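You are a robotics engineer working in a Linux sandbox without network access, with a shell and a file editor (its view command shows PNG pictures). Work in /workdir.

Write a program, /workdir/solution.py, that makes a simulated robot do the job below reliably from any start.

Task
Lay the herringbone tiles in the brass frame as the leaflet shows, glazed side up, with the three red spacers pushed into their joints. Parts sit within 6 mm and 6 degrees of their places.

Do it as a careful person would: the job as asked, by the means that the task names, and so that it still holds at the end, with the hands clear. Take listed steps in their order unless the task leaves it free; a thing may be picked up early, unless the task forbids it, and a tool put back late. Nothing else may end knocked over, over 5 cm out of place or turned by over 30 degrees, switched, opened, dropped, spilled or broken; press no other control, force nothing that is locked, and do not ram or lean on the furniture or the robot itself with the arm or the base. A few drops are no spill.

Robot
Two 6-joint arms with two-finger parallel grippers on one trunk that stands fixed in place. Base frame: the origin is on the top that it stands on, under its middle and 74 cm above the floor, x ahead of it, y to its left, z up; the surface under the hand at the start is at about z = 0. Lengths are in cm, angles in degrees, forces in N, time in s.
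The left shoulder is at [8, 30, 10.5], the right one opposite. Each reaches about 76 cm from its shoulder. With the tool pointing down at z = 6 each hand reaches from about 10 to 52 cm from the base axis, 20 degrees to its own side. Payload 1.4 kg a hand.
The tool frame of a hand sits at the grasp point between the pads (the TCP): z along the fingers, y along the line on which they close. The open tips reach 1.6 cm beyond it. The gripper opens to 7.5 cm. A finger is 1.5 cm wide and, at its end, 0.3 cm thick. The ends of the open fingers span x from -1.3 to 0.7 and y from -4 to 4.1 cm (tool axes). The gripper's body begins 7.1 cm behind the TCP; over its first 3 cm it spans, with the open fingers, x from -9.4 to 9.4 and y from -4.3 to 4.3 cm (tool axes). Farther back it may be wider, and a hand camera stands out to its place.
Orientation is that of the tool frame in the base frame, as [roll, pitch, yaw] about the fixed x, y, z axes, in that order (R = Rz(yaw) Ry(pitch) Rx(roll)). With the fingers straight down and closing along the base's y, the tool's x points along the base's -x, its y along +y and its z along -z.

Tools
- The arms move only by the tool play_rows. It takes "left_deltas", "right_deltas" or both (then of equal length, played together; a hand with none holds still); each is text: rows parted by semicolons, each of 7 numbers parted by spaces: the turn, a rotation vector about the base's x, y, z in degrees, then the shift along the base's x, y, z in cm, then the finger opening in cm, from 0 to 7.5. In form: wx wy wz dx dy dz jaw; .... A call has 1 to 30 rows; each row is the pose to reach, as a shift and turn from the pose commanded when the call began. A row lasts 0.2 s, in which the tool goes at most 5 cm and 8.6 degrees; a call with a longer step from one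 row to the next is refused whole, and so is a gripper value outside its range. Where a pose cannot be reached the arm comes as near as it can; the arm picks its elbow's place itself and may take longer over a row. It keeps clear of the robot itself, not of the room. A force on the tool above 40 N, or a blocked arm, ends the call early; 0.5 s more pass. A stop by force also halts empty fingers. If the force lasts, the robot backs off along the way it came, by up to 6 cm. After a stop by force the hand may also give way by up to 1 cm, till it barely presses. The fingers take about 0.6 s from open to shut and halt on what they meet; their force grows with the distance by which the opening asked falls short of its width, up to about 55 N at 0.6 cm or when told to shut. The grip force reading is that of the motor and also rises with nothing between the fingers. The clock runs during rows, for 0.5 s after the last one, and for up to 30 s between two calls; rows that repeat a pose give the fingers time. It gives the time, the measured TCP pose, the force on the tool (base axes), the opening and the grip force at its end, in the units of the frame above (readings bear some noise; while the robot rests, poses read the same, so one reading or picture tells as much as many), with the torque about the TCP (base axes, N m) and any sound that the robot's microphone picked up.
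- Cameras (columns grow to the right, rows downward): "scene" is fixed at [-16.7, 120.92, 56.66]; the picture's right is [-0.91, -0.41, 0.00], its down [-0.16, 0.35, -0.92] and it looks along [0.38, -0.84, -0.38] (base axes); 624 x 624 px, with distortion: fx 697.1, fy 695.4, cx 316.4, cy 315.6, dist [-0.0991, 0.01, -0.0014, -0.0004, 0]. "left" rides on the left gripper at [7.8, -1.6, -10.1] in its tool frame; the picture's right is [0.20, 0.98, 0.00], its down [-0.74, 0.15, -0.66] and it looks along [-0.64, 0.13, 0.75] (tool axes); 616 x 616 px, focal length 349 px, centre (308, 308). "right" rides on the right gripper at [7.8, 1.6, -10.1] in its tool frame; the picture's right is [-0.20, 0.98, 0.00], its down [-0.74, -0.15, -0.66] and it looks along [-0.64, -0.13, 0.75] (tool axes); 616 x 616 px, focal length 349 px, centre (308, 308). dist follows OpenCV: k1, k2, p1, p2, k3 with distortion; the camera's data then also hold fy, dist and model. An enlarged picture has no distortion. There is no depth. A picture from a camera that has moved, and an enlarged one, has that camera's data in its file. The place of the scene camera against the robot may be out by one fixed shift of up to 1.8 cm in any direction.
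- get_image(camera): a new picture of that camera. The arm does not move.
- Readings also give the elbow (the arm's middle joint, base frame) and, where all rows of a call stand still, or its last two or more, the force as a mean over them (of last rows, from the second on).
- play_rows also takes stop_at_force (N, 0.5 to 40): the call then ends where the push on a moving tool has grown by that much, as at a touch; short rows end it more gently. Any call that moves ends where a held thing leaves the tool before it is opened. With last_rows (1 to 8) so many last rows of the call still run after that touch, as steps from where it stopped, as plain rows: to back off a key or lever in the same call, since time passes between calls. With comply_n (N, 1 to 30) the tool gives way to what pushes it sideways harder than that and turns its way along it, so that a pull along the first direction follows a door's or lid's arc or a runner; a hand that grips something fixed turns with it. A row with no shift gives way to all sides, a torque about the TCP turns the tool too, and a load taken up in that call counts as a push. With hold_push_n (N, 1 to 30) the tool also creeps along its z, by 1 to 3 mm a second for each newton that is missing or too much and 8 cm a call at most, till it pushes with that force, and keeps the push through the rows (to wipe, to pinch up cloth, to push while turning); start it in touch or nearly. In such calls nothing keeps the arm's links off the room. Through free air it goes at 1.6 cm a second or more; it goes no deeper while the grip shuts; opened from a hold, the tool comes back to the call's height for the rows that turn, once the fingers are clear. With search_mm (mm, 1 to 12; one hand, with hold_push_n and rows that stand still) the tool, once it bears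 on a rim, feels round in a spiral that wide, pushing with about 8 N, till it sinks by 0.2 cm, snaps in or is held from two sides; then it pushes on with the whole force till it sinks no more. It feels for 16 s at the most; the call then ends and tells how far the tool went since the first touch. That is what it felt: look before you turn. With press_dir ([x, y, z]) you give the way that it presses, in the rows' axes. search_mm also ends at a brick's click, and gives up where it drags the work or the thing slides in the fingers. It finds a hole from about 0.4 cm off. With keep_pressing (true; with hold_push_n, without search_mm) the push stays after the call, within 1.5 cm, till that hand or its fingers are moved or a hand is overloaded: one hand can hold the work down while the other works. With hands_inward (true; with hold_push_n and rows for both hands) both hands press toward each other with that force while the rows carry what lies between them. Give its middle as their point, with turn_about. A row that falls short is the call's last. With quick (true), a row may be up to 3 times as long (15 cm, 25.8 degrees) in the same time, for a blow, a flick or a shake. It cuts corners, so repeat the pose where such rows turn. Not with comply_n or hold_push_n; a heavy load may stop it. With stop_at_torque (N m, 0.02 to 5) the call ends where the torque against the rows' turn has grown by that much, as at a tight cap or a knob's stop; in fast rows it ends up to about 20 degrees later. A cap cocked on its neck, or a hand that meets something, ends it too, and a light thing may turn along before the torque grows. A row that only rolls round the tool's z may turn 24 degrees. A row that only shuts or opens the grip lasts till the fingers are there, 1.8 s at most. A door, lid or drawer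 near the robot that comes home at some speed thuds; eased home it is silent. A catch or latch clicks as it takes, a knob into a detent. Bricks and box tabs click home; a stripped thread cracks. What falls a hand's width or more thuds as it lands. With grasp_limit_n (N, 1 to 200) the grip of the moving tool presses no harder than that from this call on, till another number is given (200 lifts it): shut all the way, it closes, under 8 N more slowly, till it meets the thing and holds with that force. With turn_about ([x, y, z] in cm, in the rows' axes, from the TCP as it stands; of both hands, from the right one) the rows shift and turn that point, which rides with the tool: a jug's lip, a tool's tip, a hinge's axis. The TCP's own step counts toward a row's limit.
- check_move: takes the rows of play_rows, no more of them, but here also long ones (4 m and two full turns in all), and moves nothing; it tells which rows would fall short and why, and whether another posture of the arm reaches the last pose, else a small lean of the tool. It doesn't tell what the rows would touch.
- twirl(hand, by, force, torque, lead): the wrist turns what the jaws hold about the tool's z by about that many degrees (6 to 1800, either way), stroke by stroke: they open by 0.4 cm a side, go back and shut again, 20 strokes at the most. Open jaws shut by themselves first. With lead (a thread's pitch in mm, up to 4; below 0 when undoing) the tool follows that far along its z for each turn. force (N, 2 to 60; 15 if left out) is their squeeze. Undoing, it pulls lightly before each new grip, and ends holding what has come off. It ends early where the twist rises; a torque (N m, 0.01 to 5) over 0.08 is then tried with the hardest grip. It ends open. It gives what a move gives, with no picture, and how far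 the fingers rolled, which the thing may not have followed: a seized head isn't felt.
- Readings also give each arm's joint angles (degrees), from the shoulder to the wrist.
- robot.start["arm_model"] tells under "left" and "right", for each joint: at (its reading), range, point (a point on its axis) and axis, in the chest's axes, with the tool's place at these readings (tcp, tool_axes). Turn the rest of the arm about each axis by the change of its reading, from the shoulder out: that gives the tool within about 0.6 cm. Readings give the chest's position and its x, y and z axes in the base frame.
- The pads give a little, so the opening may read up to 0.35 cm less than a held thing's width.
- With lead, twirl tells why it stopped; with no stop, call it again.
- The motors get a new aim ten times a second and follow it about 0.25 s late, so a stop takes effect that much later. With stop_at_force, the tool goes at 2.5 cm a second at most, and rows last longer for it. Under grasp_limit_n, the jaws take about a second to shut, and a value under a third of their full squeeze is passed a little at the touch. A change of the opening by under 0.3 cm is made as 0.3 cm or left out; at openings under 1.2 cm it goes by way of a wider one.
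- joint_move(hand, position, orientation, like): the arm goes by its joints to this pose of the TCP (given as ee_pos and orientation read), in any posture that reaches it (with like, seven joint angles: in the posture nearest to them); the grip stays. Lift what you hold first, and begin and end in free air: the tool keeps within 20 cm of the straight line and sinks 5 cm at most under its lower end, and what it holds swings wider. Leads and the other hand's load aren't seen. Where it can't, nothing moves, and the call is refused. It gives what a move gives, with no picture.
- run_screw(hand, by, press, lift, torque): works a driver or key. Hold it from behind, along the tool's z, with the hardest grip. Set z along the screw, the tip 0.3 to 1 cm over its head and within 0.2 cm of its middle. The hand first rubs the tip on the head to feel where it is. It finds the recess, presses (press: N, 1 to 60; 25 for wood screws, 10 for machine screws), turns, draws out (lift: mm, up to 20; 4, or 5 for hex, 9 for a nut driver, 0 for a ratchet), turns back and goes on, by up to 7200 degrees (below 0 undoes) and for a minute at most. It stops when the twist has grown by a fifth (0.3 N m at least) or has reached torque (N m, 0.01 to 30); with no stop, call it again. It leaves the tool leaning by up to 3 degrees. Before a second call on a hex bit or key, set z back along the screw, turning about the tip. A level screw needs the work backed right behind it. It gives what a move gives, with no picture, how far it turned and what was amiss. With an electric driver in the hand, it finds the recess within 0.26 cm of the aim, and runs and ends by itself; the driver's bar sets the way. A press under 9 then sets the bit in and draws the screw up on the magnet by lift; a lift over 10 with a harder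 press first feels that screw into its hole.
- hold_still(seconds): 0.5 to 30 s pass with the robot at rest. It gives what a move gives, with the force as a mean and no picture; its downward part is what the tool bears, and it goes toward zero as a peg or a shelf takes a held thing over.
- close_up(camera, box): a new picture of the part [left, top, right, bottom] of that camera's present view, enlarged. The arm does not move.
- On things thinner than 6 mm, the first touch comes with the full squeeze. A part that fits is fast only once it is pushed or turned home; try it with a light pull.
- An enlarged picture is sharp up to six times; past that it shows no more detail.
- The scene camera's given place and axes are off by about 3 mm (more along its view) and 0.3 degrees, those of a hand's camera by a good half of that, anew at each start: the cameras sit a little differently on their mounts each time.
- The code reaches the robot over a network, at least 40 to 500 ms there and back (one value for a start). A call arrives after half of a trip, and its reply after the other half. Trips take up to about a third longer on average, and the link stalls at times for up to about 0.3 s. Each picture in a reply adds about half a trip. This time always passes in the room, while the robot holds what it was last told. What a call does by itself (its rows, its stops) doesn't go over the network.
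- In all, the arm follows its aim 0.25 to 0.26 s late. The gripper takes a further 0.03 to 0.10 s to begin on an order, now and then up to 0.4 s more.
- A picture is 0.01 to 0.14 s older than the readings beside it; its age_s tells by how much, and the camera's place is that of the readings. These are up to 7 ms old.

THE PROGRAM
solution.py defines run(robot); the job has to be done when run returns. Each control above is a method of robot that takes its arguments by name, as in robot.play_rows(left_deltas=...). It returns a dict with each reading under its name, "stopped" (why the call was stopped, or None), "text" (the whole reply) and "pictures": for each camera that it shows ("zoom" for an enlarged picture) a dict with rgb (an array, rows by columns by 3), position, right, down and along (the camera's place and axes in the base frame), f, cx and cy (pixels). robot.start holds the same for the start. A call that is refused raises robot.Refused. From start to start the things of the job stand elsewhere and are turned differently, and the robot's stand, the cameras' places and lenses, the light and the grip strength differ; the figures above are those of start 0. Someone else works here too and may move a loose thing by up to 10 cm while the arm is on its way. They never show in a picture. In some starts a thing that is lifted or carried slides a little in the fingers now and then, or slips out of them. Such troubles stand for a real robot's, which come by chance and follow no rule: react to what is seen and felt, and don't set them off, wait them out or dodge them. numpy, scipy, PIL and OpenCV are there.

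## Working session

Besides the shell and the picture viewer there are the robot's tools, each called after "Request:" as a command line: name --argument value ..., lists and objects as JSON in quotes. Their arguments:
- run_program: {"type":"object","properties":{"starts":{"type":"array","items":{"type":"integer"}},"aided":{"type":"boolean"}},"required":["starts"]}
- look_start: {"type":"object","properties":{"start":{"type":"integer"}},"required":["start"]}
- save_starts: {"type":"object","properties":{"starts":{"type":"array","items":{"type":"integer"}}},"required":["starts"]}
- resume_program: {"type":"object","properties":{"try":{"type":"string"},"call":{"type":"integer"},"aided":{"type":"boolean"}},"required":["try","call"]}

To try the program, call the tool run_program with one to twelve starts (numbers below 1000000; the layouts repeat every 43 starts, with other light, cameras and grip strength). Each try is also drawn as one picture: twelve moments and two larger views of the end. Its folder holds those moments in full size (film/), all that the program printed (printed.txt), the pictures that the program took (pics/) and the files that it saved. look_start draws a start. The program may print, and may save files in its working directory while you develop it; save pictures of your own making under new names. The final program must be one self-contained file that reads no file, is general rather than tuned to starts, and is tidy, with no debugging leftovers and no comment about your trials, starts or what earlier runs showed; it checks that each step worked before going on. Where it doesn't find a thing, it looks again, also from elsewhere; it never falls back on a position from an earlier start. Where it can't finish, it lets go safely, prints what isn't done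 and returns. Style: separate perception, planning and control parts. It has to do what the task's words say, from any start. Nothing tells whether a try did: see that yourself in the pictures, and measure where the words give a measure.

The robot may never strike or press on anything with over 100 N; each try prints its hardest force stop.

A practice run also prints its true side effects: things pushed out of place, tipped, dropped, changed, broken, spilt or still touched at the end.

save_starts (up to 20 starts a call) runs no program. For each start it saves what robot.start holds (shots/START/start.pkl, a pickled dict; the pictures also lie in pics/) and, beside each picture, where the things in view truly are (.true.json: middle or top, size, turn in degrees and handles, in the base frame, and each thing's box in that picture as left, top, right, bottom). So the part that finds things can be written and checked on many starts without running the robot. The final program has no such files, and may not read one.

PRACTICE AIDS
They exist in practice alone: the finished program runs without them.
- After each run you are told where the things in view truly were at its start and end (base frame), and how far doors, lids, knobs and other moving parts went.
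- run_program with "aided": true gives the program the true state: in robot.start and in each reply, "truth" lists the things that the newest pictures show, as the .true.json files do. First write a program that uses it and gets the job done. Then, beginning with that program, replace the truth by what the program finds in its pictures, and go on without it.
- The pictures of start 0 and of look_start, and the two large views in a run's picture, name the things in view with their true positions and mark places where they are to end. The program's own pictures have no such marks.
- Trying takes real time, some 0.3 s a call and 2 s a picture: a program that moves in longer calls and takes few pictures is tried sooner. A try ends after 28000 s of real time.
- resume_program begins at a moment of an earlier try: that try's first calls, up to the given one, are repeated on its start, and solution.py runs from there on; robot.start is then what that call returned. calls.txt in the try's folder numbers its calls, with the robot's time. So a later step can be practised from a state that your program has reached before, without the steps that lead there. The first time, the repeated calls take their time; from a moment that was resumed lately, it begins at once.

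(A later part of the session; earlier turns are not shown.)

Request:
run_program --starts '[4,8]' --aided true

```text
start 4: the program ran to its end; ended at 88 s after 54 calls; force stops 0; side effects: ti teal3 is still touched; picture: runs/009_start4/film.png
truly, at the start (base frame, cm): long teal tile middle [11.5, 50.2, 0.6], turned 145.0 degrees; long teal tile middle [28.1, 61.1, 0.6], turned -82.0 degrees; long teal tile middle [17.6, 66.6, 0.6], turned -86.0 degrees; square teal tile middle [30.9, 41.9, 0.6], turned 157.0 degrees; square teal tile middle [37.1, 59.2, 0.6], turned -64.0 degrees; long white tile middle [31.2, 1.4, 0.6], turned -98.0 degrees; long white tile middle [4.8, 12.9, 0.6], turned 33.0 degrees; long white tile middle [24.7, -12.9, 0.6], turned -17.0 degrees; square white tile middle [40.1, -2.1, 0.6], turned 100.0 degrees; square white tile middle [36.9, -11.7, 0.6], turned -74.0 degrees; red tile spacer middle [48.0, 58.9, 1.4], turned 23.0 degrees; red tile spacer middle [21.1, 47.4, 1.2], turned -54.0 degrees; red tile spacer middle [9.2, 46.2, 1.2], turned -131.0 degrees; leaflet middle [59.5, 12.9, 13.3], turned -88.0 degrees; thinset carton middle [62.0, 66.0, 7.0], turned -82.0 degrees
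truly, at the end (base frame, cm): long teal tile middle [11.5, 50.2, 0.6], turned 145.0 degrees; long teal tile middle [28.1, 61.1, 0.6], turned -82.0 degrees; long teal tile middle [17.6, 66.6, 0.6], turned -86.0 degrees; square teal tile middle [38.2, 27.6, 7.3], turned 90.0 degrees; square teal tile middle [37.1, 59.2, 0.6], turned -64.0 degrees; long white tile middle [31.2, 1.4, 0.6], turned -98.0 degrees; long white tile middle [4.8, 12.9, 0.6], turned 33.0 degrees; long white tile middle [24.7, -12.9, 0.6], turned -17.0 degrees; square white tile middle [40.1, -2.1, 0.6], turned 100.0 degrees; square white tile middle [36.9, -11.7, 0.6], turned -74.0 degrees; red tile spacer middle [48.0, 58.9, 1.4], turned 23.0 degrees; red tile spacer middle [21.1, 47.4, 1.2], turned -54.0 degrees; red tile spacer middle [9.2, 46.2, 1.2], turned -131.0 degrees; leaflet middle [59.5, 12.9, 13.3], turned -88.0 degrees
step_to(near)[3:])))
    ~~~~^^^^^^^^^^^^^^^^^^^^^^^^^^^^^^^^^^^^^^^^^^^^^^^^^^^^^^^^^^^^^^^^^^^^^^^^^^^^^^^^^^^^^^^^^^^^^^^^^^^^^^
  File "solution.py", line 2032, in lay
    tool, above = aim()
                  ~~~^^
  File "solution.py", line 2025, in aim
    raise Setback(f"the {tile} doesn't show between the fingers")
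<run_path>.Setback: the square teal tile doesn't show between the fingers

calls 54 pictures 22 cpu 23

start 8: the program ran to its end; ended at 96 s after 54 calls; force stops 0; side effects: ti teal4 is still touched; picture: runs/009_start8/film.png
truly, at the start (base frame, cm): long teal tile middle [18.5, 11.9, 0.6], turned 16.0 degrees; long teal tile middle [38.4, 18.6, 0.6], turned 5.0 degrees; long teal tile middle [31.1, 32.0, 0.6], turned -86.0 degrees; square teal tile middle [46.2, 35.8, 0.6], turned -152.0 degrees; square teal tile middle [42.6, 27.2, 0.6], turned -26.0 degrees; long white tile middle [11.8, -5.1, 0.6], turned -80.0 degrees; long white tile middle [21.6, -37.7, 0.6], turned -12.0 degrees; long white tile middle [47.5, -39.7, 0.6], turned -90.0 degrees; square white tile middle [36.3, -42.9, 0.6], turned -21.0 degrees; square white tile middle [47.0, -24.0, 0.6], turned -159.0 degrees; red tile spacer middle [57.1, 22.2, 1.4], turned 34.0 degrees; red tile spacer middle [27.5, 42.4, 1.2], turned 69.0 degrees; red tile spacer middle [39.8, 11.8, 1.2], turned -116.0 degrees; thinset carton middle [67.0, 41.0, 7.0], turned -82.0 degrees; leaflet middle [63.6, -8.8, 13.3], turned -91.0 degrees
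truly, at the end (base frame, cm): long teal tile middle [18.5, 11.9, 0.6], turned 16.0 degrees; long teal tile middle [38.4, 18.6, 0.6], turned 5.0 degrees; long teal tile middle [31.1, 32.0, 0.6], turned -86.0 degrees; square teal tile middle [46.2, 35.8, 0.6], turned -152.0 degrees; square teal tile middle [42.9, 2.8, 7.2], turned 0.0 degrees; long white tile middle [11.8, -5.1, 0.6], turned -80.0 degrees; long white tile middle [21.6, -37.7, 0.6], turned -12.0 degrees; long white tile middle [47.5, -39.7, 0.6], turned -90.0 degrees; square white tile middle [36.3, -42.9, 0.6], turned -21.0 degrees; square white tile middle [47.0, -24.0, 0.6], turned -159.0 degrees; red tile spacer middle [57.1, 22.2, 1.4], turned 34.0 degrees; red tile spacer middle [27.5, 42.4, 1.2], turned 69.0 degrees; red tile spacer middle [39.8, 11.8, 1.2], turned -116.0 degrees; leaflet middle [63.6, -8.8, 13.3], turned -91.0 degrees
step_to(near)[3:])))
    ~~~~^^^^^^^^^^^^^^^^^^^^^^^^^^^^^^^^^^^^^^^^^^^^^^^^^^^^^^^^^^^^^^^^^^^^^^^^^^^^^^^^^^^^^^^^^^^^^^^^^^^^^^
  File "solution.py", line 2032, in lay
    tool, above = aim()
                  ~~~^^
  File "solution.py", line 2025, in aim
    raise Setback(f"the {tile} doesn't show between the fingers")
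<run_path>.Setback: the square teal tile doesn't show between the fingers

calls 54 pictures 22 cpu 23
```

```bash
cd /workdir; wc -l src/*.py dev/*.py; ls runs; cat runs/009_start4/notes.txt; ls runs/009_start4/pics
```

```text
    40 src/p0_head.py
   288 src/p1_geometry.py
   462 src/p2_pictures.py
   232 src/p3_shapes.py
    97 src/p4_belief.py
   328 src/p5_world.py
   138 src/p6_clearance.py
   181 src/p7_transfers.py
   145 src/p8_control.py
   169 src/p9_hands.py
   109 src/pa_job.py
    19 dev/col.py
    44 dev/cov.py
    31 dev/cov2.py
    43 dev/ds.py
     8 dev/ed.py
    82 dev/fit0.py
    37 dev/fit1.py
    34 dev/hooks.py
    53 dev/kin.py
    22 dev/kin0.py
    19 dev/lg.py
    11 dev/mont.py
    18 dev/plot.py
  2223 dev/sol.py
    63 dev/spfit.py
    56 dev/synth.py
     6 dev/t1.py
    18 dev/t2.py
    26 dev/t3.py
    13 dev/t4.py
    13 dev/t5.py
     7 dev/t6.py
    17 dev/truth.py
    29 dev/x1.py
    12 dev/x2.py
    10 dev/x3.py
    43 dev/xlib.py
  5146 total
002_start1
005_start4
006_start4
007_start4
008_start10
008_start15
008_start28
008_start36
008_start41
008_start7
009_start4
009_start8
[42 p20] plan square teal tile [30.55 41.88  1.1 ] 0 left 0.0 6.4 1.0 True [37.58 27.39  3.13] 1.0
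[44 p21] plan square teal tile [30.58 41.84  1.09] 0 left 0.0 6.4 0.04 True [37.57 27.41  3.13] 0.0
[47 p21] pick: down [-0.09 -0.03 -0.06] [-0.26  0.39  0.18] [0.1 0.2 2.4] None
[50 p21] pick: shut [0.03 0.03 0.07] [ 0.22 -0.22  0.06] 4.7
[54 p22] held False [ 0.06 -0.02  0.83] [ 0.11 -0.29 -0.06] residual [-0.02 -0.07 -0.03  0.01  0.04 -0.19] 1
[54 p22] CRASH Traceback (most recent call last):
  File "solution.py", line 2219, in run
    try: globals().get("experiment", _run)(_Logged(robot))
         ~~~~~~~~~~~~~~~~~~~~~~~~~~~~~~~~~^^^^^^^^^^^^^^^^
  File "solution.py", line 2189, in run
    Job(robot).run()
    ~~~~~~~~~~~~~~^^
  File "solution.py", line 2179, in run
    while not self.transfer(tile, slot):
              ~~~~~~~~~~~~~^^^^^^^^^^^^
  File "solution.py", line 2169, in transfer
    step(arm, plan.target, lambda near: min(self.goals(place), key=lambda goal: norm(goal.step_to(near)[3:])))
    ~~~~^^^^^^^^^^^^^^^^^^^^^^^^^^^^^^^^^^^^^^^^^^^^^^^^^^^^^^^^^^^^^^^^^^^^^^^^^^^^^^^^^^^^^^^^^^^^^^^^^^^^^^
  File "solution.py", line 2032, in lay
    tool, above = aim()
                  ~~~^^
  File "solution.py", line 2025, in aim
    raise Setback(f"the {tile} doesn't show between the fingers")
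<run_path>.Setback: the square teal tile doesn't show between the fingers

000_left.json
000_left.png
000_right.json
000_right.png
000_scene.json
000_scene.png
005_left.json
005_left.png
007_left.json
007_left.png
009_left.json
009_left.png
012_left.json
012_left.png
014_left.json
014_left.png
017_left.json
017_left.png
019_left.json
019_left.png
021_left.json
021_left.png
024_left.json
024_left.png
026_left.json
026_left.png
029_right.json
029_right.png
031_right.json
031_right.png
033_right.json
033_right.png
036_right.json
036_right.png
038_right.json
038_right.png
041_right.json
041_right.png
043_right.json
043_right.png
045_right.json
045_right.png
048_right.json
048_right.png
050_right.json
050_right.png
053_left.json
053_left.png
065_left.json
065_left.png
```

```bash
cd /workdir; cat src/p0_head.py src/p1_geometry.py src/p2_pictures.py
```

```text
"""Lays the herringbone panel with a two-armed robot.

Parts: geometry and the robot's model, perception, planning, control, and the job itself.
Lengths are in cm and angles in degrees, in the robot's base frame unless stated otherwise.
"""
import itertools
from collections import namedtuple
from functools import cached_property, lru_cache

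import cv2
import numpy as np
from scipy.ndimage import map_coordinates
from scipy.optimize import least_squares
from scipy.spatial.transform import Rotation

# ======================================================================================
# The things of the job
# ======================================================================================

TILE_WIDTH, TILE_LENGTH, TILE_THICK, JOINT = 4.8, 9.9, 1.1, 0.3
PITCH = TILE_WIDTH + JOINT
BOARD_HALF, BOARD_TOP = 12.83, 1.3
RIM_INNER, RIM_OUTER, RIM_TOP = 10.35, 10.9, 2.18
LAID_TOP = BOARD_TOP + TILE_THICK
ARROW = np.array([11.6, 0.0, BOARD_TOP])

# The leaflet's pattern in the order of its steps. The frame's x points to the red arrow;
# rows count from the arrow's side and columns from the left, in cells.
Slot = namedtuple("Slot", "step colour long row column yaw")
SLOTS = [
    Slot(2, "teal", False, 0.5, 0.5, 0), Slot(2, "white", False, 0.5, 2.5, 0),
    Slot(2, "teal", False, 0.5, 3.5, 0), Slot(2, "white", True, 1.0, 1.5, 0),
    Slot(3, "teal", True, 1.5, 3.0, 90), Slot(3, "white", True, 2.0, 0.5, 0),
    Slot(4, "teal", True, 2.5, 2.0, 90), Slot(4, "white", True, 3.0, 3.5, 0),
    Slot(5, "teal", True, 3.5, 1.0, 90), Slot(5, "white", False, 3.5, 2.5, 0),
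]
# The joints that take a spacer; yaw is the way in which the stem of its T points.
Junction = namedtuple("Junction", "row column yaw")
JUNCTIONS = [Junction(1, 1, 90), Junction(2, 2, 0), Junction(3, 3, 90)]

# ======================================================================================
# Geometry
# ======================================================================================

UP = np.array([0.0, 0.0, 1.0])
DOWN = np.diag([-1.0, 1.0, -1.0])


def rotation(vector):
    """The rotation matrix of a rotation vector in degrees."""
    return Rotation.from_rotvec(np.radians(vector)).as_matrix()


def rotation_vector(matrix):
    return np.degrees(Rotation.from_matrix(matrix).as_rotvec())


def about_x(angle):
    return rotation(np.multiply.outer(angle, [1.0, 0.0, 0.0]))


def about_y(angle):
    return rotation(np.multiply.outer(angle, [0.0, 1.0, 0.0]))


def about_z(angle):
    return rotation(np.multiply.outer(angle, UP))


def unit(vector):
    return vector / np.maximum(np.linalg.norm(vector, axis=-1, keepdims=True), 1e-9)


def norm(vector):
    return np.linalg.norm(vector, axis=-1)


def wrap(angle, period=360.0):
    return (angle + period / 2) % period - period / 2


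def heading(vector):
    return np.degrees(np.arctan2(vector[..., 1], vector[..., 0]))


def angle_between(a, b):
    return np.degrees(np.arccos(np.clip((unit(a) * unit(b)).sum(-1), -1, 1)))


def grid(*axes):
    """All combinations of the given values, one to a row."""
    return np.stack(np.meshgrid(*axes, indexing="ij"), -1).reshape(-1, len(axes)).astype(float)


class Pose:
    """A rigid placement, or an array of them: position p and rotation R."""

    def __init__(self, p=(0.0, 0.0, 0.0), R=np.eye(3)):
        self.p, self.R = np.array(p, float), np.array(R, float)
        if self.p.shape[:-1] != self.R.shape[:-2]:
            shape = np.broadcast_shapes(self.p.shape[:-1], self.R.shape[:-2])
            self.p = np.broadcast_to(self.p, shape + (3,))
            self.R = np.broadcast_to(self.R, shape + (3, 3))

    def __matmul__(self, other):
        return Pose(self.p + (self.R @ other.p[..., None])[..., 0], self.R @ other.R)

    def __getitem__(self, index):
        return Pose(self.p[index], self.R[index])

    def __len__(self):
        return len(self.p)

    @staticmethod
    def stack(poses):
        return Pose([pose.p for pose in poses], [pose.R for pose in poses])

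    @property
    def inverse(self):
        back = np.swapaxes(self.R, -1, -2)
        return Pose(-(back @ self.p[..., None])[..., 0], back)

    @property
    def yaw(self):
        return heading(self.R[..., :, 0])

    @property
    def tilt(self):
        return np.degrees(np.arccos(np.clip(self.R[..., 2, 2], -1, 1)))

    def apply(self, points):
        """Points of this frame in the outer one; an array of poses gives a set for each."""
        points = np.asarray(points, float)
        if self.p.ndim == 1:
            return points @ self.R.T + self.p
        return points @ np.swapaxes(self.R, -1, -2) + self.p[..., None, :]

    def local(self, points):
        return (np.asarray(points, float) - self.p) @ self.R

    def shifted(self, shift):
        return Pose(self.p + shift, self.R)

    def raised(self, height):
        return self.shifted(UP * height)

    def nudged(self, step):
        """Shifted by step[:3] and turned about its own origin by step[3:], in the outer axes."""
        return Pose(self.p + step[:3], rotation(step[3:]) @ self.R)

    def step_to(self, other):
        return np.r_[other.p - self.p, rotation_vector(other.R @ self.R.T)]


def flat_pose(x, y, z, yaw):
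    return Pose(np.stack(np.broadcast_arrays(x, y, z), -1), about_z(yaw))


def cell_pose(row, column, z, yaw):
    """A place of the pattern, in the frame's axes."""
    return flat_pose((2 - row) * PITCH, (2 - column) * PITCH, z, yaw)


class Box:
    def __init__(self, pose, half):
        self.pose, self.half = pose, np.array(half, float)

    @property
    def corners(self):
        return self.pose.apply(grid([-1, 1], [-1, 1], [-1, 1]) * self.half)

    def distance(self, points):
        """Signed distance of points from the box."""
        over = np.abs(self.pose.local(points)) - self.half
        return norm(np.maximum(over, 0)) + np.minimum(over.max(-1), 0)

    def hides(self, eye, points):
        """Which points lie behind the box as seen from the eye."""
        start = self.pose.local(eye)
        ray = self.pose.local(points) - start
        ray = np.where(np.abs(ray) < 1e-9, 1e-9, ray)
        a, b = (-self.half - start) / ray, (self.half - start) / ray
        enter, leave = np.minimum(a, b).max(-1), np.maximum(a, b).min(-1)
        return (enter < leave) & (enter < 1) & (leave > 0)


# ======================================================================================
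# The robot's model
# ======================================================================================

SIGN = {"left": 1, "right": -1}
JOINT_LOW = np.array([-148.0, -88.0, 24.0, -88.0, 2.0, -118.0])
JOINT_HIGH = np.array([173.0, 118.0, 175.0, 88.0, 178.0, 118.0])
UPPER_ARM, FOREARM, FOREARM_RISE, WRIST_LINK = 26.4, 24.5, 6.0, 7.4
WRIST_TO_TCP = np.array([4.4, 0.0, 16.625])
TIP = 1.6
WIDE_OPEN = 7.5
# Cross-sections of a finger in the tool's axes: z, least x, greatest x, thickness.
FINGER = np.array([(TIP, -0.45, 0.65, 0.25), (0.0, -1.4, 0.7, 0.55), (-2.0, -3.2, 0.75, 1.25),
                   (-4.0, -7.0, 0.85, 2.15), (-6.6, -9.2, 0.9, 2.25)])


def shoulder(side):
    return np.array([6.0, 30.0 * SIGN[side], 10.5])


def arm_frames(side, q):
    """The frames of turret, upper arm, forearm, wrist link, wrist and tool at joint angles q."""
    s, q = -SIGN[side], np.asarray(q, float)
    turret = Pose(shoulder(side), about_z(s * q[..., 0]))
    upper = turret @ Pose([2.0, 0, 0], about_y(q[..., 1]))
    fore = upper @ Pose([0, 0, UPPER_ARM], about_y(q[..., 2] - 90))
    link = fore @ Pose([FOREARM, 0, FOREARM_RISE], about_y(q[..., 3]))
    wrist = link @ Pose([WRIST_LINK, 0, 0], about_z(s * (90 - q[..., 4])) @ about_x(s * q[..., 5]))
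    tool = wrist @ Pose(R=about_y(90.0)) @ Pose(WRIST_TO_TCP)
    return turret, upper, fore, link, wrist, tool


def tool_pose(side, q):
    return arm_frames(side, q)[-1]


def joint_angles(side, pose):
    """The joint angles that give a tool pose; out of reach they lie beyond the joints' ends."""
    s = -SIGN[side]
    wrist = pose.p - pose.R @ WRIST_TO_TCP - shoulder(side)
    azimuth = heading(wrist)
    axes = about_z(-azimuth) @ pose.R
    y, z = axes[..., 1], axes[..., 2]
    pitch = np.arctan2(z[..., 0], z[..., 2]) % (2 * np.pi) - np.pi / 2
    swing = np.arcsin(np.clip(z[..., 1], -1, 1))
    sin, cos = np.sin(pitch), np.cos(pitch)
    roll = np.arctan2(sin * y[..., 0] + cos * y[..., 2],
                      np.cos(swing) * y[..., 1] - np.sin(swing) * (cos * y[..., 0] - sin * y[..., 2]))
    out = norm(wrist[..., :2]) - 2.0 - WRIST_LINK * cos
    high = wrist[..., 2] + WRIST_LINK * sin
    span, fore = np.hypot(out, high), np.hypot(FOREARM, FOREARM_RISE)
    inner = np.arccos(np.clip((UPPER_ARM ** 2 + fore ** 2 - span ** 2) / (2 * UPPER_ARM * fore), -1, 1))
    lift = np.arccos(np.clip((UPPER_ARM ** 2 + span ** 2 - fore ** 2) / (2 * UPPER_ARM * span), -1, 1))
    q2 = np.degrees(np.arctan2(out, high) - lift)
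    q3 = 180 - np.degrees(inner - np.arctan2(FOREARM_RISE, FOREARM))
    return np.stack([s * azimuth, q2, q3, np.degrees(pitch) - q2 - q3 + 90,
                     90 - s * np.degrees(swing), s * np.degrees(roll)], -1)


def joint_margin(q):
    """How far the joints are from their ends; negative where a pose is out of reach."""
    return np.minimum(q - JOINT_LOW, JOINT_HIGH - q).min(-1)


def hand_turn(yaw, lean=0.0):
    """Fingers down, the camera looking towards yaw; a positive lean points the fingers that way."""
    return about_z(yaw) @ about_y(-np.asarray(lean, float)) @ DOWN


def polar_pose(side, azimuth, radius, z, yaw, lean):
    """A tool pose about the arm's own axis; angles count outwards, the yaw from the azimuth."""
    s = SIGN[side]
    return Pose(shoulder(side) * [1, 1, 0] + about_z(s * azimuth) @ [radius, 0, z],
                hand_turn(s * (azimuth + yaw), lean))


def nominal_mount(side):
    """The hand camera's pose in the tool's axes, as built."""
    s = SIGN[side]
    along, right = unit(np.array([-0.643, 0.133 * s, 0.754])), np.array([0.203 * s, 0.979, 0.0])
    down = unit(np.cross(along, right))
    return Pose([7.8, -1.62 * s, -10.07], np.stack([np.cross(down, along), down, along], 1))


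def gripper_hulls(gap):
    """Corner points of convex pieces that make up the gripper, in the tool's axes."""
    hulls = []
    for s in (1, -1):
        rings = [grid([x0, x1], [s * gap / 2, s * (gap / 2 + thick)], [z]) for z, x0, x1, thick in FINGER]
        hulls += [np.vstack(pair) for pair in zip(rings, rings[1:])]
    return hulls + [grid([-9.4, 1.0], [-3.9, 3.9], [-6.5, -8.3]), grid([-8, -1], [-3.2, 3.2], [-8, -14])]


def arm_balls(side, q):
    """Centres and radii of balls that cover an arm from its turret to the gripper's motor."""
    turret, upper, fore, link, wrist, _ = arm_frames(side, q)
    parts = [(turret, [[0, 0, -6], [1, 0, -1]], 5.0),
             (upper, np.linspace([0, 0, 4], [0, 0, UPPER_ARM], 6), 4.2),
             (fore, np.linspace([4, 0, FOREARM_RISE], [FOREARM, 0, FOREARM_RISE], 6), 3.8),
             (link, [[3.5, 0, 3], [WRIST_LINK, 0, 6]], 4.2),
             (wrist, [[0, 0, 0], [3.5, 0, 0], [7, 0, 0]], 3.5)]
    centres = np.concatenate([frame.apply(points) for frame, points, _ in parts], axis=-2)
    return centres, np.concatenate([np.full(len(points), radius) for _, points, radius in parts])


class Calibration:
    """How an arm's true tool pose follows from the readings of its joints.

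    The values are the joints' offsets, the sag of three joints under the hand's weight,
    a misplacement of the hand on the wrist and one of the arm's foot.
    """
    SPREAD = np.r_[1.5, 1.5, 1.5, 3.0, 3.0, 3.5, [1.2] * 3, [0.3] * 3, [0.5] * 3, [0.15] * 3]

    def __init__(self, side, values=None):
        self.side = side
        self.values = np.zeros(len(self.SPREAD)) if values is None else values

    def bend(self, q):
        upper = np.radians(q[..., 1])
        fore = np.radians(q[..., 1] + q[..., 2] - 90 - 14)
        hand = np.radians(q[..., 1] + q[..., 2] + q[..., 3] - 90)
        lever4 = 14 * np.cos(hand)
        lever3 = lever4 + 25 * np.cos(fore)
        levers = np.stack([lever3 + UPPER_ARM * np.sin(upper), lever3, lever4], -1) / 30
        bend = np.broadcast_to(self.values[:6], q.shape).copy()
        bend[..., 1:4] += self.values[6:9] * levers
        return bend

    def true_pose(self, q):
        pose = tool_pose(self.side, q + self.bend(q)) @ Pose().nudged(self.values[9:15])
        return pose.shifted(self.values[15:])

    def angles_for(self, pose):
        q = joint_angles(self.side, pose.shifted(-self.values[15:]) @ Pose().nudged(self.values[9:15]).inverse)
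        return q - self.bend(q - self.bend(q))

    def jacobian(self, q):
        pose = self.true_pose(q)
        return np.stack([pose.step_to(Calibration(self.side, self.values + step).true_pose(q)) / 0.01
                         for step in np.eye(len(self.values)) * 0.01], 1)


# ======================================================================================
# Perception: pictures and colours
# ======================================================================================

WOOD_CAST = np.array([0.115, 0.0, -0.22])
TIP_MARKS = np.array([[0.6, -3.89, 1.4], [0.6, 3.89, 1.4]])


class Camera:
    """A pinhole camera; the columns of its rotation are the picture's right, down and along."""

    def __init__(self, pose, f, centre):
        self.pose, self.f, self.centre = pose, f, np.array(centre, float)

    def at(self, pose):
        return Camera(pose, self.f, self.centre)

    def project(self, points):
        local = self.pose.local(points)
        depth = np.maximum(local[..., 2:], 0.05)
        return self.centre + self.f * local[..., :2] / depth, local[..., 2]

    def rays(self, pixels):
        flat = (np.asarray(pixels, float) - self.centre) / self.f
        return unit(np.concatenate([flat, np.ones_like(flat[..., :1])], -1) @ self.pose.R.T)

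    def on_level(self, pixels, z):
        """Where the pixels' rays meet a level plane; far away if they don't."""
        rays = self.rays(pixels)
        return self.pose.p + rays * (self.pose.p[2] - z) / np.maximum(-rays[..., 2:], 1e-3)

    def elevation(self, points):
        return 90 - angle_between(self.pose.p - points, UP)


def sample(image, pixels, order=1):
    """The image's values at pixel positions; zero outside it."""
    where = [pixels[..., 1] - 0.5, pixels[..., 0] - 0.5]
    if image.ndim == 2:
        return map_coordinates(image, where, order=order, output=np.float32, cval=0.0)
    return np.stack([sample(image[..., k], pixels, order) for k in range(image.shape[2])], -1)


def fill_hull(mask, camera, points, value=1):
    pixels, depth = camera.project(points)
    if (depth > 0.5).sum() >= 3:
        corners = np.clip(pixels[depth > 0.5] - 0.5, -5000, 5000).round().astype(np.int32)
        cv2.fillConvexPoly(mask, cv2.convexHull(corners), value)


def grow(mask, pixels):
    shape = cv2.getStructuringElement(cv2.MORPH_ELLIPSE, (2 * pixels + 1, 2 * pixels + 1))
< truncated lines 381-489 >
....3 * self.rgb[..., 1] + 4) & (red > 0.25),
                "brass": (blue < -0.36) & (red < 0.25) & (red > 0.0) & (bright > self.level - 0.9)}

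    @cached_property
    def fingers(self):
        mask = np.zeros(self.raw.shape[:2], np.uint8)
        for hull in gripper_hulls(self.gap):
            fill_hull(mask, self.camera(Pose()), hull)
        return grow(mask, int(3 * self.lens.f / 350))

    @cached_property
    def clear(self):
        """Where no part of the robot is in the way."""
        camera = self.camera(tool_pose(self.side, self.q))
        mask = self.fingers.astype(np.uint8)
        ball = unit(grid([-1, 0, 1], [-1, 0, 1], [-1, 0, 1]))
        for side, q in self.angles.items():
            centres, radii = arm_balls(side, q)
            parts = slice(0, 8 if side == self.side else None)
            for centre, radius in zip(centres[parts], radii[parts]):
                fill_hull(mask, camera, centre + ball * (radius + (0.6 if side != self.side else 1.5)))
            for hull in gripper_hulls(WIDE_OPEN) * (side != self.side):
                fill_hull(mask, camera, tool_pose(side, q).apply(hull))
        return mask == 0


# ======================================================================================
# Perception: things with straight edges
# ======================================================================================

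def edge_samples(across, level, half_length, count, outward):
    """Points, directions and outward directions along an edge that crosses the x axis."""
    along = np.linspace(-half_length, half_length, count)
    points = np.stack([np.full(count, across), along, np.full(count, level)], 1)
    return np.stack([points, np.tile([0.0, 1, 0], (count, 1)), np.tile([outward, 0.0, 0], (count, 1))], 1)


def refine_peak(values, index):
    rows = np.arange(len(values))
    before, at, after = (values[rows, np.clip(index + k, 0, values.shape[1] - 1)] for k in (-1, 0, 1))
    return index + np.clip(0.5 * (before - after) / np.minimum(before - 2 * at + after, -1e-9), -0.5, 0.5)


class Tile:
    """A tile; its pose is that of the middle of its glazed face, x along its length."""
    EASED = 0.02
    NOISE = 0.8

    def __init__(self, colour, long, pose):
        self.colour, self.long, self.pose = colour, long, pose
        self.half = np.array([TILE_LENGTH if long else TILE_WIDTH, TILE_WIDTH, TILE_THICK]) / 2
        self.period = 180 if long else 90
        self.sightings, self.flat, self.slot = 0, True, None

    def __str__(self):
        return f"{'long' if self.long else 'square'} {self.colour} tile"

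    def like(self, other):
        return (self.colour, self.long) == (other.colour, other.long)

    def aligned(self, other):
        """The tile's pose, turned by its symmetry to come nearest to another pose."""
        yaw = (other.inverse @ self.pose).yaw
        return self.pose @ Pose(R=about_z(wrap(yaw, self.period) - yaw))

    def boxes(self, pose=None, margin=0.0):
        return [Box((pose or self.pose) @ Pose([0, 0, -self.half[2]]), self.half + margin)]

    def face(self, inset=0.5):
        """Points all over the glazed face, in the tile's axes."""
        x, y = self.half[:2] - inset
        return grid(np.linspace(-x, x, 9 if self.long else 5), np.linspace(-y, y, 5), [0])

    def edges(self, eye):
        parts = []
        for k in range(4):
            across, along = self.half[k % 2], self.half[1 - k % 2]
            parts.append(edge_samples(across - self.EASED, 0, along - 0.35, 20 if along > 3 else 12, 1)
                         @ about_z(90.0 * k).T)
        return parts

    def borne_out(self, support, picture, camera, pose, blockers):
        """Whether a picture shows enough of the tile; a new one must not be part of a larger shape."""
        edges = support.edges[:4] >= 4
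        shown, share = colour_share(picture, camera, self, pose, blockers)
        if self.sightings:
            complete = edges[::2].any() and edges[1::2].any()
        else:
            complete = edges.all() or (self.long and edges.sum() == 3 and shown > 0.7)
        return complete and support.share > 0.6 and share > 0.7

    @staticmethod
    def locate_edge(picture, pixels):
        """The first clear change of colour on the way out of the face."""
        profile = sample(picture.rgb, pixels).mean(1)
        change = norm(np.gradient(profile, axis=1)) / (profile[:, :3].mean((1, 2))[:, None] + 30)
        least = np.maximum(0.016, 0.22 * change.max(1, keepdims=True))
        peak = (change[:, 1:-1] >= np.maximum(change[:, :-2], change[:, 2:])) & (change[:, 1:-1] > least)
        return refine_peak(change, peak.argmax(1) + 1), peak.any(1)


class Frame:
    """The board with its brass rim; its pose lies on the table under the middle."""
    NOISE = 1.1

    def __init__(self, pose):
        self.pose, self.sightings = pose, 0

    def boxes(self, pose=None, margin=0.0):
        pose = pose or self.pose
        middle, height = (RIM_INNER + RIM_OUTER) / 2, (RIM_TOP - BOARD_TOP) / 2
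        bars = [Box(pose @ Pose(R=about_z(90.0 * k)) @ Pose([middle, 0, RIM_TOP - height]),
                    np.array([RIM_OUTER - middle, RIM_OUTER, height]) + margin) for k in range(4)]
        return bars + [Box(pose.raised(BOARD_TOP / 2), np.array([BOARD_HALF, BOARD_HALF, BOARD_TOP / 2]) + margin)]

    def edges(self, eye):
        """The outline of each brass bar as seen from the eye."""
        parts = []
        for k in range(4):
            turn = about_z(90.0 * k)
            side = eye @ turn[:, 0]
            inner = edge_samples(RIM_INNER, BOARD_TOP if side < RIM_INNER else RIM_TOP, 9.6, 32, -1)
            outer = edge_samples(RIM_OUTER, RIM_TOP if side < RIM_OUTER else BOARD_TOP, 10.0, 32, 1)
            parts += [inner @ turn.T, outer @ turn.T]
        return parts

    @staticmethod
    def borne_out(support, *_):
        return support.share > 0.5 and support.visible > 24

    @staticmethod
    def locate_edge(picture, pixels):
        """The steepest fall of yellowness."""
        fall = -np.gradient(sample(picture.yellowness, pixels).mean(1), axis=1) / np.exp(picture.level)
        index = fall[:, 1:-1].argmax(1) + 1
        return refine_peak(fall, index), fall[np.arange(len(fall)), index] > 0.012


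Match = namedtuple("Match", "points pixels normals edge found")


def match_edges(picture, camera, body, pose, reach, blockers, usable):
    """Pairs the visible samples of a body's edges with edges of the picture within reach (cm)."""
    parts = body.edges(pose.local(camera.pose.p))
    edge = np.concatenate([np.full(len(part), k) for k, part in enumerate(parts)])
    points, along, outward = np.concatenate(parts).transpose(1, 0, 2)
    pixels, depth = camera.project(pose.apply(points))
    tangent = unit(camera.project(pose.apply(points + 0.01 * along))[0] - pixels)
    normals = tangent[:, ::-1] * [1, -1]
    scale = ((camera.project(pose.apply(points + 0.01 * outward))[0] - pixels) * normals).sum(1) / 0.01
    normals *= np.sign(scale)[:, None]
    span = np.clip(np.abs(scale) * reach, 0, 40) + 2.0
    visible = (depth > 2) & (np.abs(scale) > 1.5)
    for offset in (-1.0, 0.0, 1.0):
        visible &= sample(usable, pixels + offset * normals * np.minimum(span, 3.5)[:, None], 0) > 0
    for box in blockers:
        visible &= ~box.hides(camera.pose.p, pose.apply(points))
    points, pixels, normals, tangent, span, edge = (
        values[visible] for values in (points, pixels, normals, tangent, span, edge))
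    if not visible.any():
        return Match(points, pixels, normals, edge, np.zeros(0, bool))
    limit = np.ceil(span.max())
    steps = np.arange(-limit, limit + 0.1, 0.5)
    offsets = np.clip(steps, -span[:, None], span[:, None])
    probes = (pixels[:, None, None] + offsets[:, None, :, None] * normals[:, None, None]
              + np.array([-1.5, 0, 1.5])[:, None, None] * tangent[:, None, None])
    index, found = body.locate_edge(picture, np.clip(probes, 0.6, np.array(picture.raw.shape[1::-1]) - 0.6))
    offset = 0.5 * index - limit
    pixels = pixels + offset[:, None] * normals
    return Match(points, pixels, normals, edge, found & (np.abs(offset) < span - 0.4) & (sample(usable, pixels, 0) > 0))


def edge_errors(camera, pose, match):
    """The samples' distances from their edges in pixels, and how they change as the points move."""
    points = pose.apply(match.points)
    local = camera.pose.local(points)
    flat = local[:, :2] / local[:, 2:]
    errors = ((camera.centre + camera.f * flat - match.pixels) * match.normals).sum(1)
    slope = np.column_stack([match.normals, -(flat * match.normals).sum(1)]) * camera.f / local[:, 2:]
    return errors, points, slope @ camera.pose.R.T


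def motion_slopes(points, slopes, pivot):
    return np.hstack([slopes, np.radians(np.cross(points - pivot, slopes))])


Support = namedtuple("Support", "visible share edges")
Fit = namedtuple("Fit", "step covariance support")


def fit_edges(picture, tool, bodies, covariance, start, reaches, blockers=()):
    """Fits the tool's pose and the bodies' poses to the picture's edges.

    The result is a step of six values for the tool and for each body, weighed against the
    covariance of their present poses, and tells how well each body's edges were found.
    """
    prior = np.linalg.inv(covariance)
    step = np.array(start, float)
    usable = (picture.clear & ~grow(picture.colours["red"], 3)).astype(np.uint8)

    def placed():
        steps = step.reshape(-1, 6)
        return tool.nudged(steps[0]), [body.pose.nudged(s) for body, s in zip(bodies, steps[1:])]

    for reach in reaches:
        hand, poses = placed()
        boxes = [body.boxes(pose, 0.04) for body, pose in zip(bodies, poses)]
        matches = [match_edges(picture, picture.camera(hand), body, pose, reach,
                               [*blockers, *itertools.chain(*boxes[:k], *boxes[k + 1:])], usable)
                   for k, (body, pose) in enumerate(zip(bodies, poses))]
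        for softness in (1.0, 0.5, 0.25, 0.12):
            hand, poses = placed()
            information, pull, support = prior.copy(), -prior @ step, []
            for k, (body, pose, match) in enumerate(zip(bodies, poses, matches)):
                errors, points, slopes = edge_errors(picture.camera(hand), pose, match)
                rows = np.zeros((len(errors), len(step)))
                rows[:, :6] = -motion_slopes(points, slopes, hand.p)
                rows[:, 6 * k + 6:6 * k + 12] = motion_slopes(points, slopes, pose.p)
                tolerance = 0.6 + softness * reach * norm(slopes)
                weights = match.found / (1 + (errors / tolerance) ** 2) ** 2 / body.NOISE ** 2
                information += rows.T @ (rows * weights[:, None])
                pull -= rows.T @ (weights * errors)
                good = match.found & (np.abs(errors) < 1.2)
                support.append(Support(len(good), good.sum() / max(len(good), 1),
                                       np.bincount(match.edge[good], minlength=8)))
            step += np.linalg.solve(information, pull)
    return Fit(step, np.linalg.inv(information), support)


def colour_share(picture, camera, tile, pose, blockers=()):
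    """How much of a tile's face is in view, and how much of that has the tile's colour."""
    points = pose.apply(tile.face())
    pixels, depth = camera.project(points)
    seen = (depth > 2) & (sample((picture.clear & ~picture.colours["red"]).astype(np.uint8), pixels, 0) > 0)
    for box in blockers:
        seen &= ~box.hides(camera.pose.p, points)
    if not seen.any():
        return 0.0, 0.0
    return seen.mean(), sample(picture.colours[tile.colour].astype(np.uint8), pixels[seen], 0).mean()


def find_tiles(camera, colour, mask, unknown, face_level):
    """Rough poses of flat tiles that explain a colour mask; face_level gives their height by pixel."""
    scale, found = 5.0, []
    evidence = np.where(unknown, 0, np.where(mask, 1.0, -1.0)).astype(np.float32)
    for blob in blobs(mask & ~unknown, 120):
        top = face_level(np.median(blob, axis=0))
        places = camera.on_level(blob[::max(1, len(blob) // 400)], top)
        low, high = places.min(0), places.max(0)
        middle = np.median(places, axis=0)
        if (high - low).max() > 34 or camera.elevation(middle) < 17 or norm(high - low) < 3.5:
            continue
        shape = ((high - low)[:2] * scale + 16 * scale).astype(int)
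        origin = low - [8, 8, 0]
        cells = origin + grid(np.arange(shape[0]), np.arange(shape[1]), [0]) / scale
        pixels, depth = camera.project(cells)
        patch = (sample(evidence, pixels) * (depth > 1)).reshape(shape).astype(np.float32)
        reach = (np.abs(cells - (low + high) / 2) < (high - low) / 2 + 0.5).all(1).reshape(shape)
        sweep = (camera.pose.p - middle)[:2] * TILE_THICK / (camera.pose.p[2] - top + TILE_THICK)
        for _ in range(4):
            best = best_tile_shape(patch, reach, sweep, scale)
            if best is None:
                break
            long, yaw, cell = best
            found.append(Tile(colour, long, flat_pose(*(origin[:2] + cell / scale), top, yaw)))
    return found


def tile_outline(long, yaw, sweep, scale, margin):
    """A tile's face and the sides that show, as seen in the plane of the face."""
    half = np.array([TILE_LENGTH if long else TILE_WIDTH, TILE_WIDTH]) / 2 + margin
    corners = grid([-1, 1], [-1, 1]) * half @ about_z(yaw)[:2, :2].T
    corners = (np.vstack([corners, corners + sweep]) * scale + 45)[:, ::-1]
    image = np.zeros((91, 91), np.uint8)
    cv2.fillConvexPoly(image, cv2.convexHull((corners * 16).astype(np.int32)), 255, cv2.LINE_AA, 4)
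    return image.astype(np.float32) / 255


def best_tile_shape(patch, reach, sweep, scale):
    """The tile that best covers the patch's evidence; it is struck from the patch."""
    if (patch[reach] > 0).sum() < 11 * scale ** 2:
        return None

    def rate(long, yaw):
        inside = tile_outline(long, yaw, sweep, scale, -0.1)
        kernel = 1.4 * inside - 0.4 * tile_outline(long, yaw, sweep, scale, 0.6)
        score = np.where(reach, cv2.filter2D(patch, -1, kernel, borderType=cv2.BORDER_CONSTANT), -1e9)
        return score.max(), long, yaw, np.array(np.unravel_index(score.argmax(), score.shape))

    best = max((rate(long, yaw) for long in (True, False) for yaw in np.arange(0.0, 180 if long else 90, 15)),
               key=lambda rated: rated[0])
    for turn in (6, 3):
        best = max([best, rate(best[1], best[2] - turn), rate(best[1], best[2] + turn)], key=lambda rated: rated[0])
    _, long, yaw, (i, j) = best
    cover = np.zeros(np.array(patch.shape) + 90, np.float32)
    cover[i:i + 91, j:j + 91] = tile_outline(long, yaw, sweep, scale, -0.1)
    cover = cover[45:-45, 45:-45] > 0.5
    hits, misses = (patch[cover] > 0.3).mean(), (patch[cover] < -0.3).mean()
    patch[grow(cover, 1)] = -0.2
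    return (long, yaw, np.array([i, j])) if hits > 0.45 and misses < 0.3 * hits else None
```

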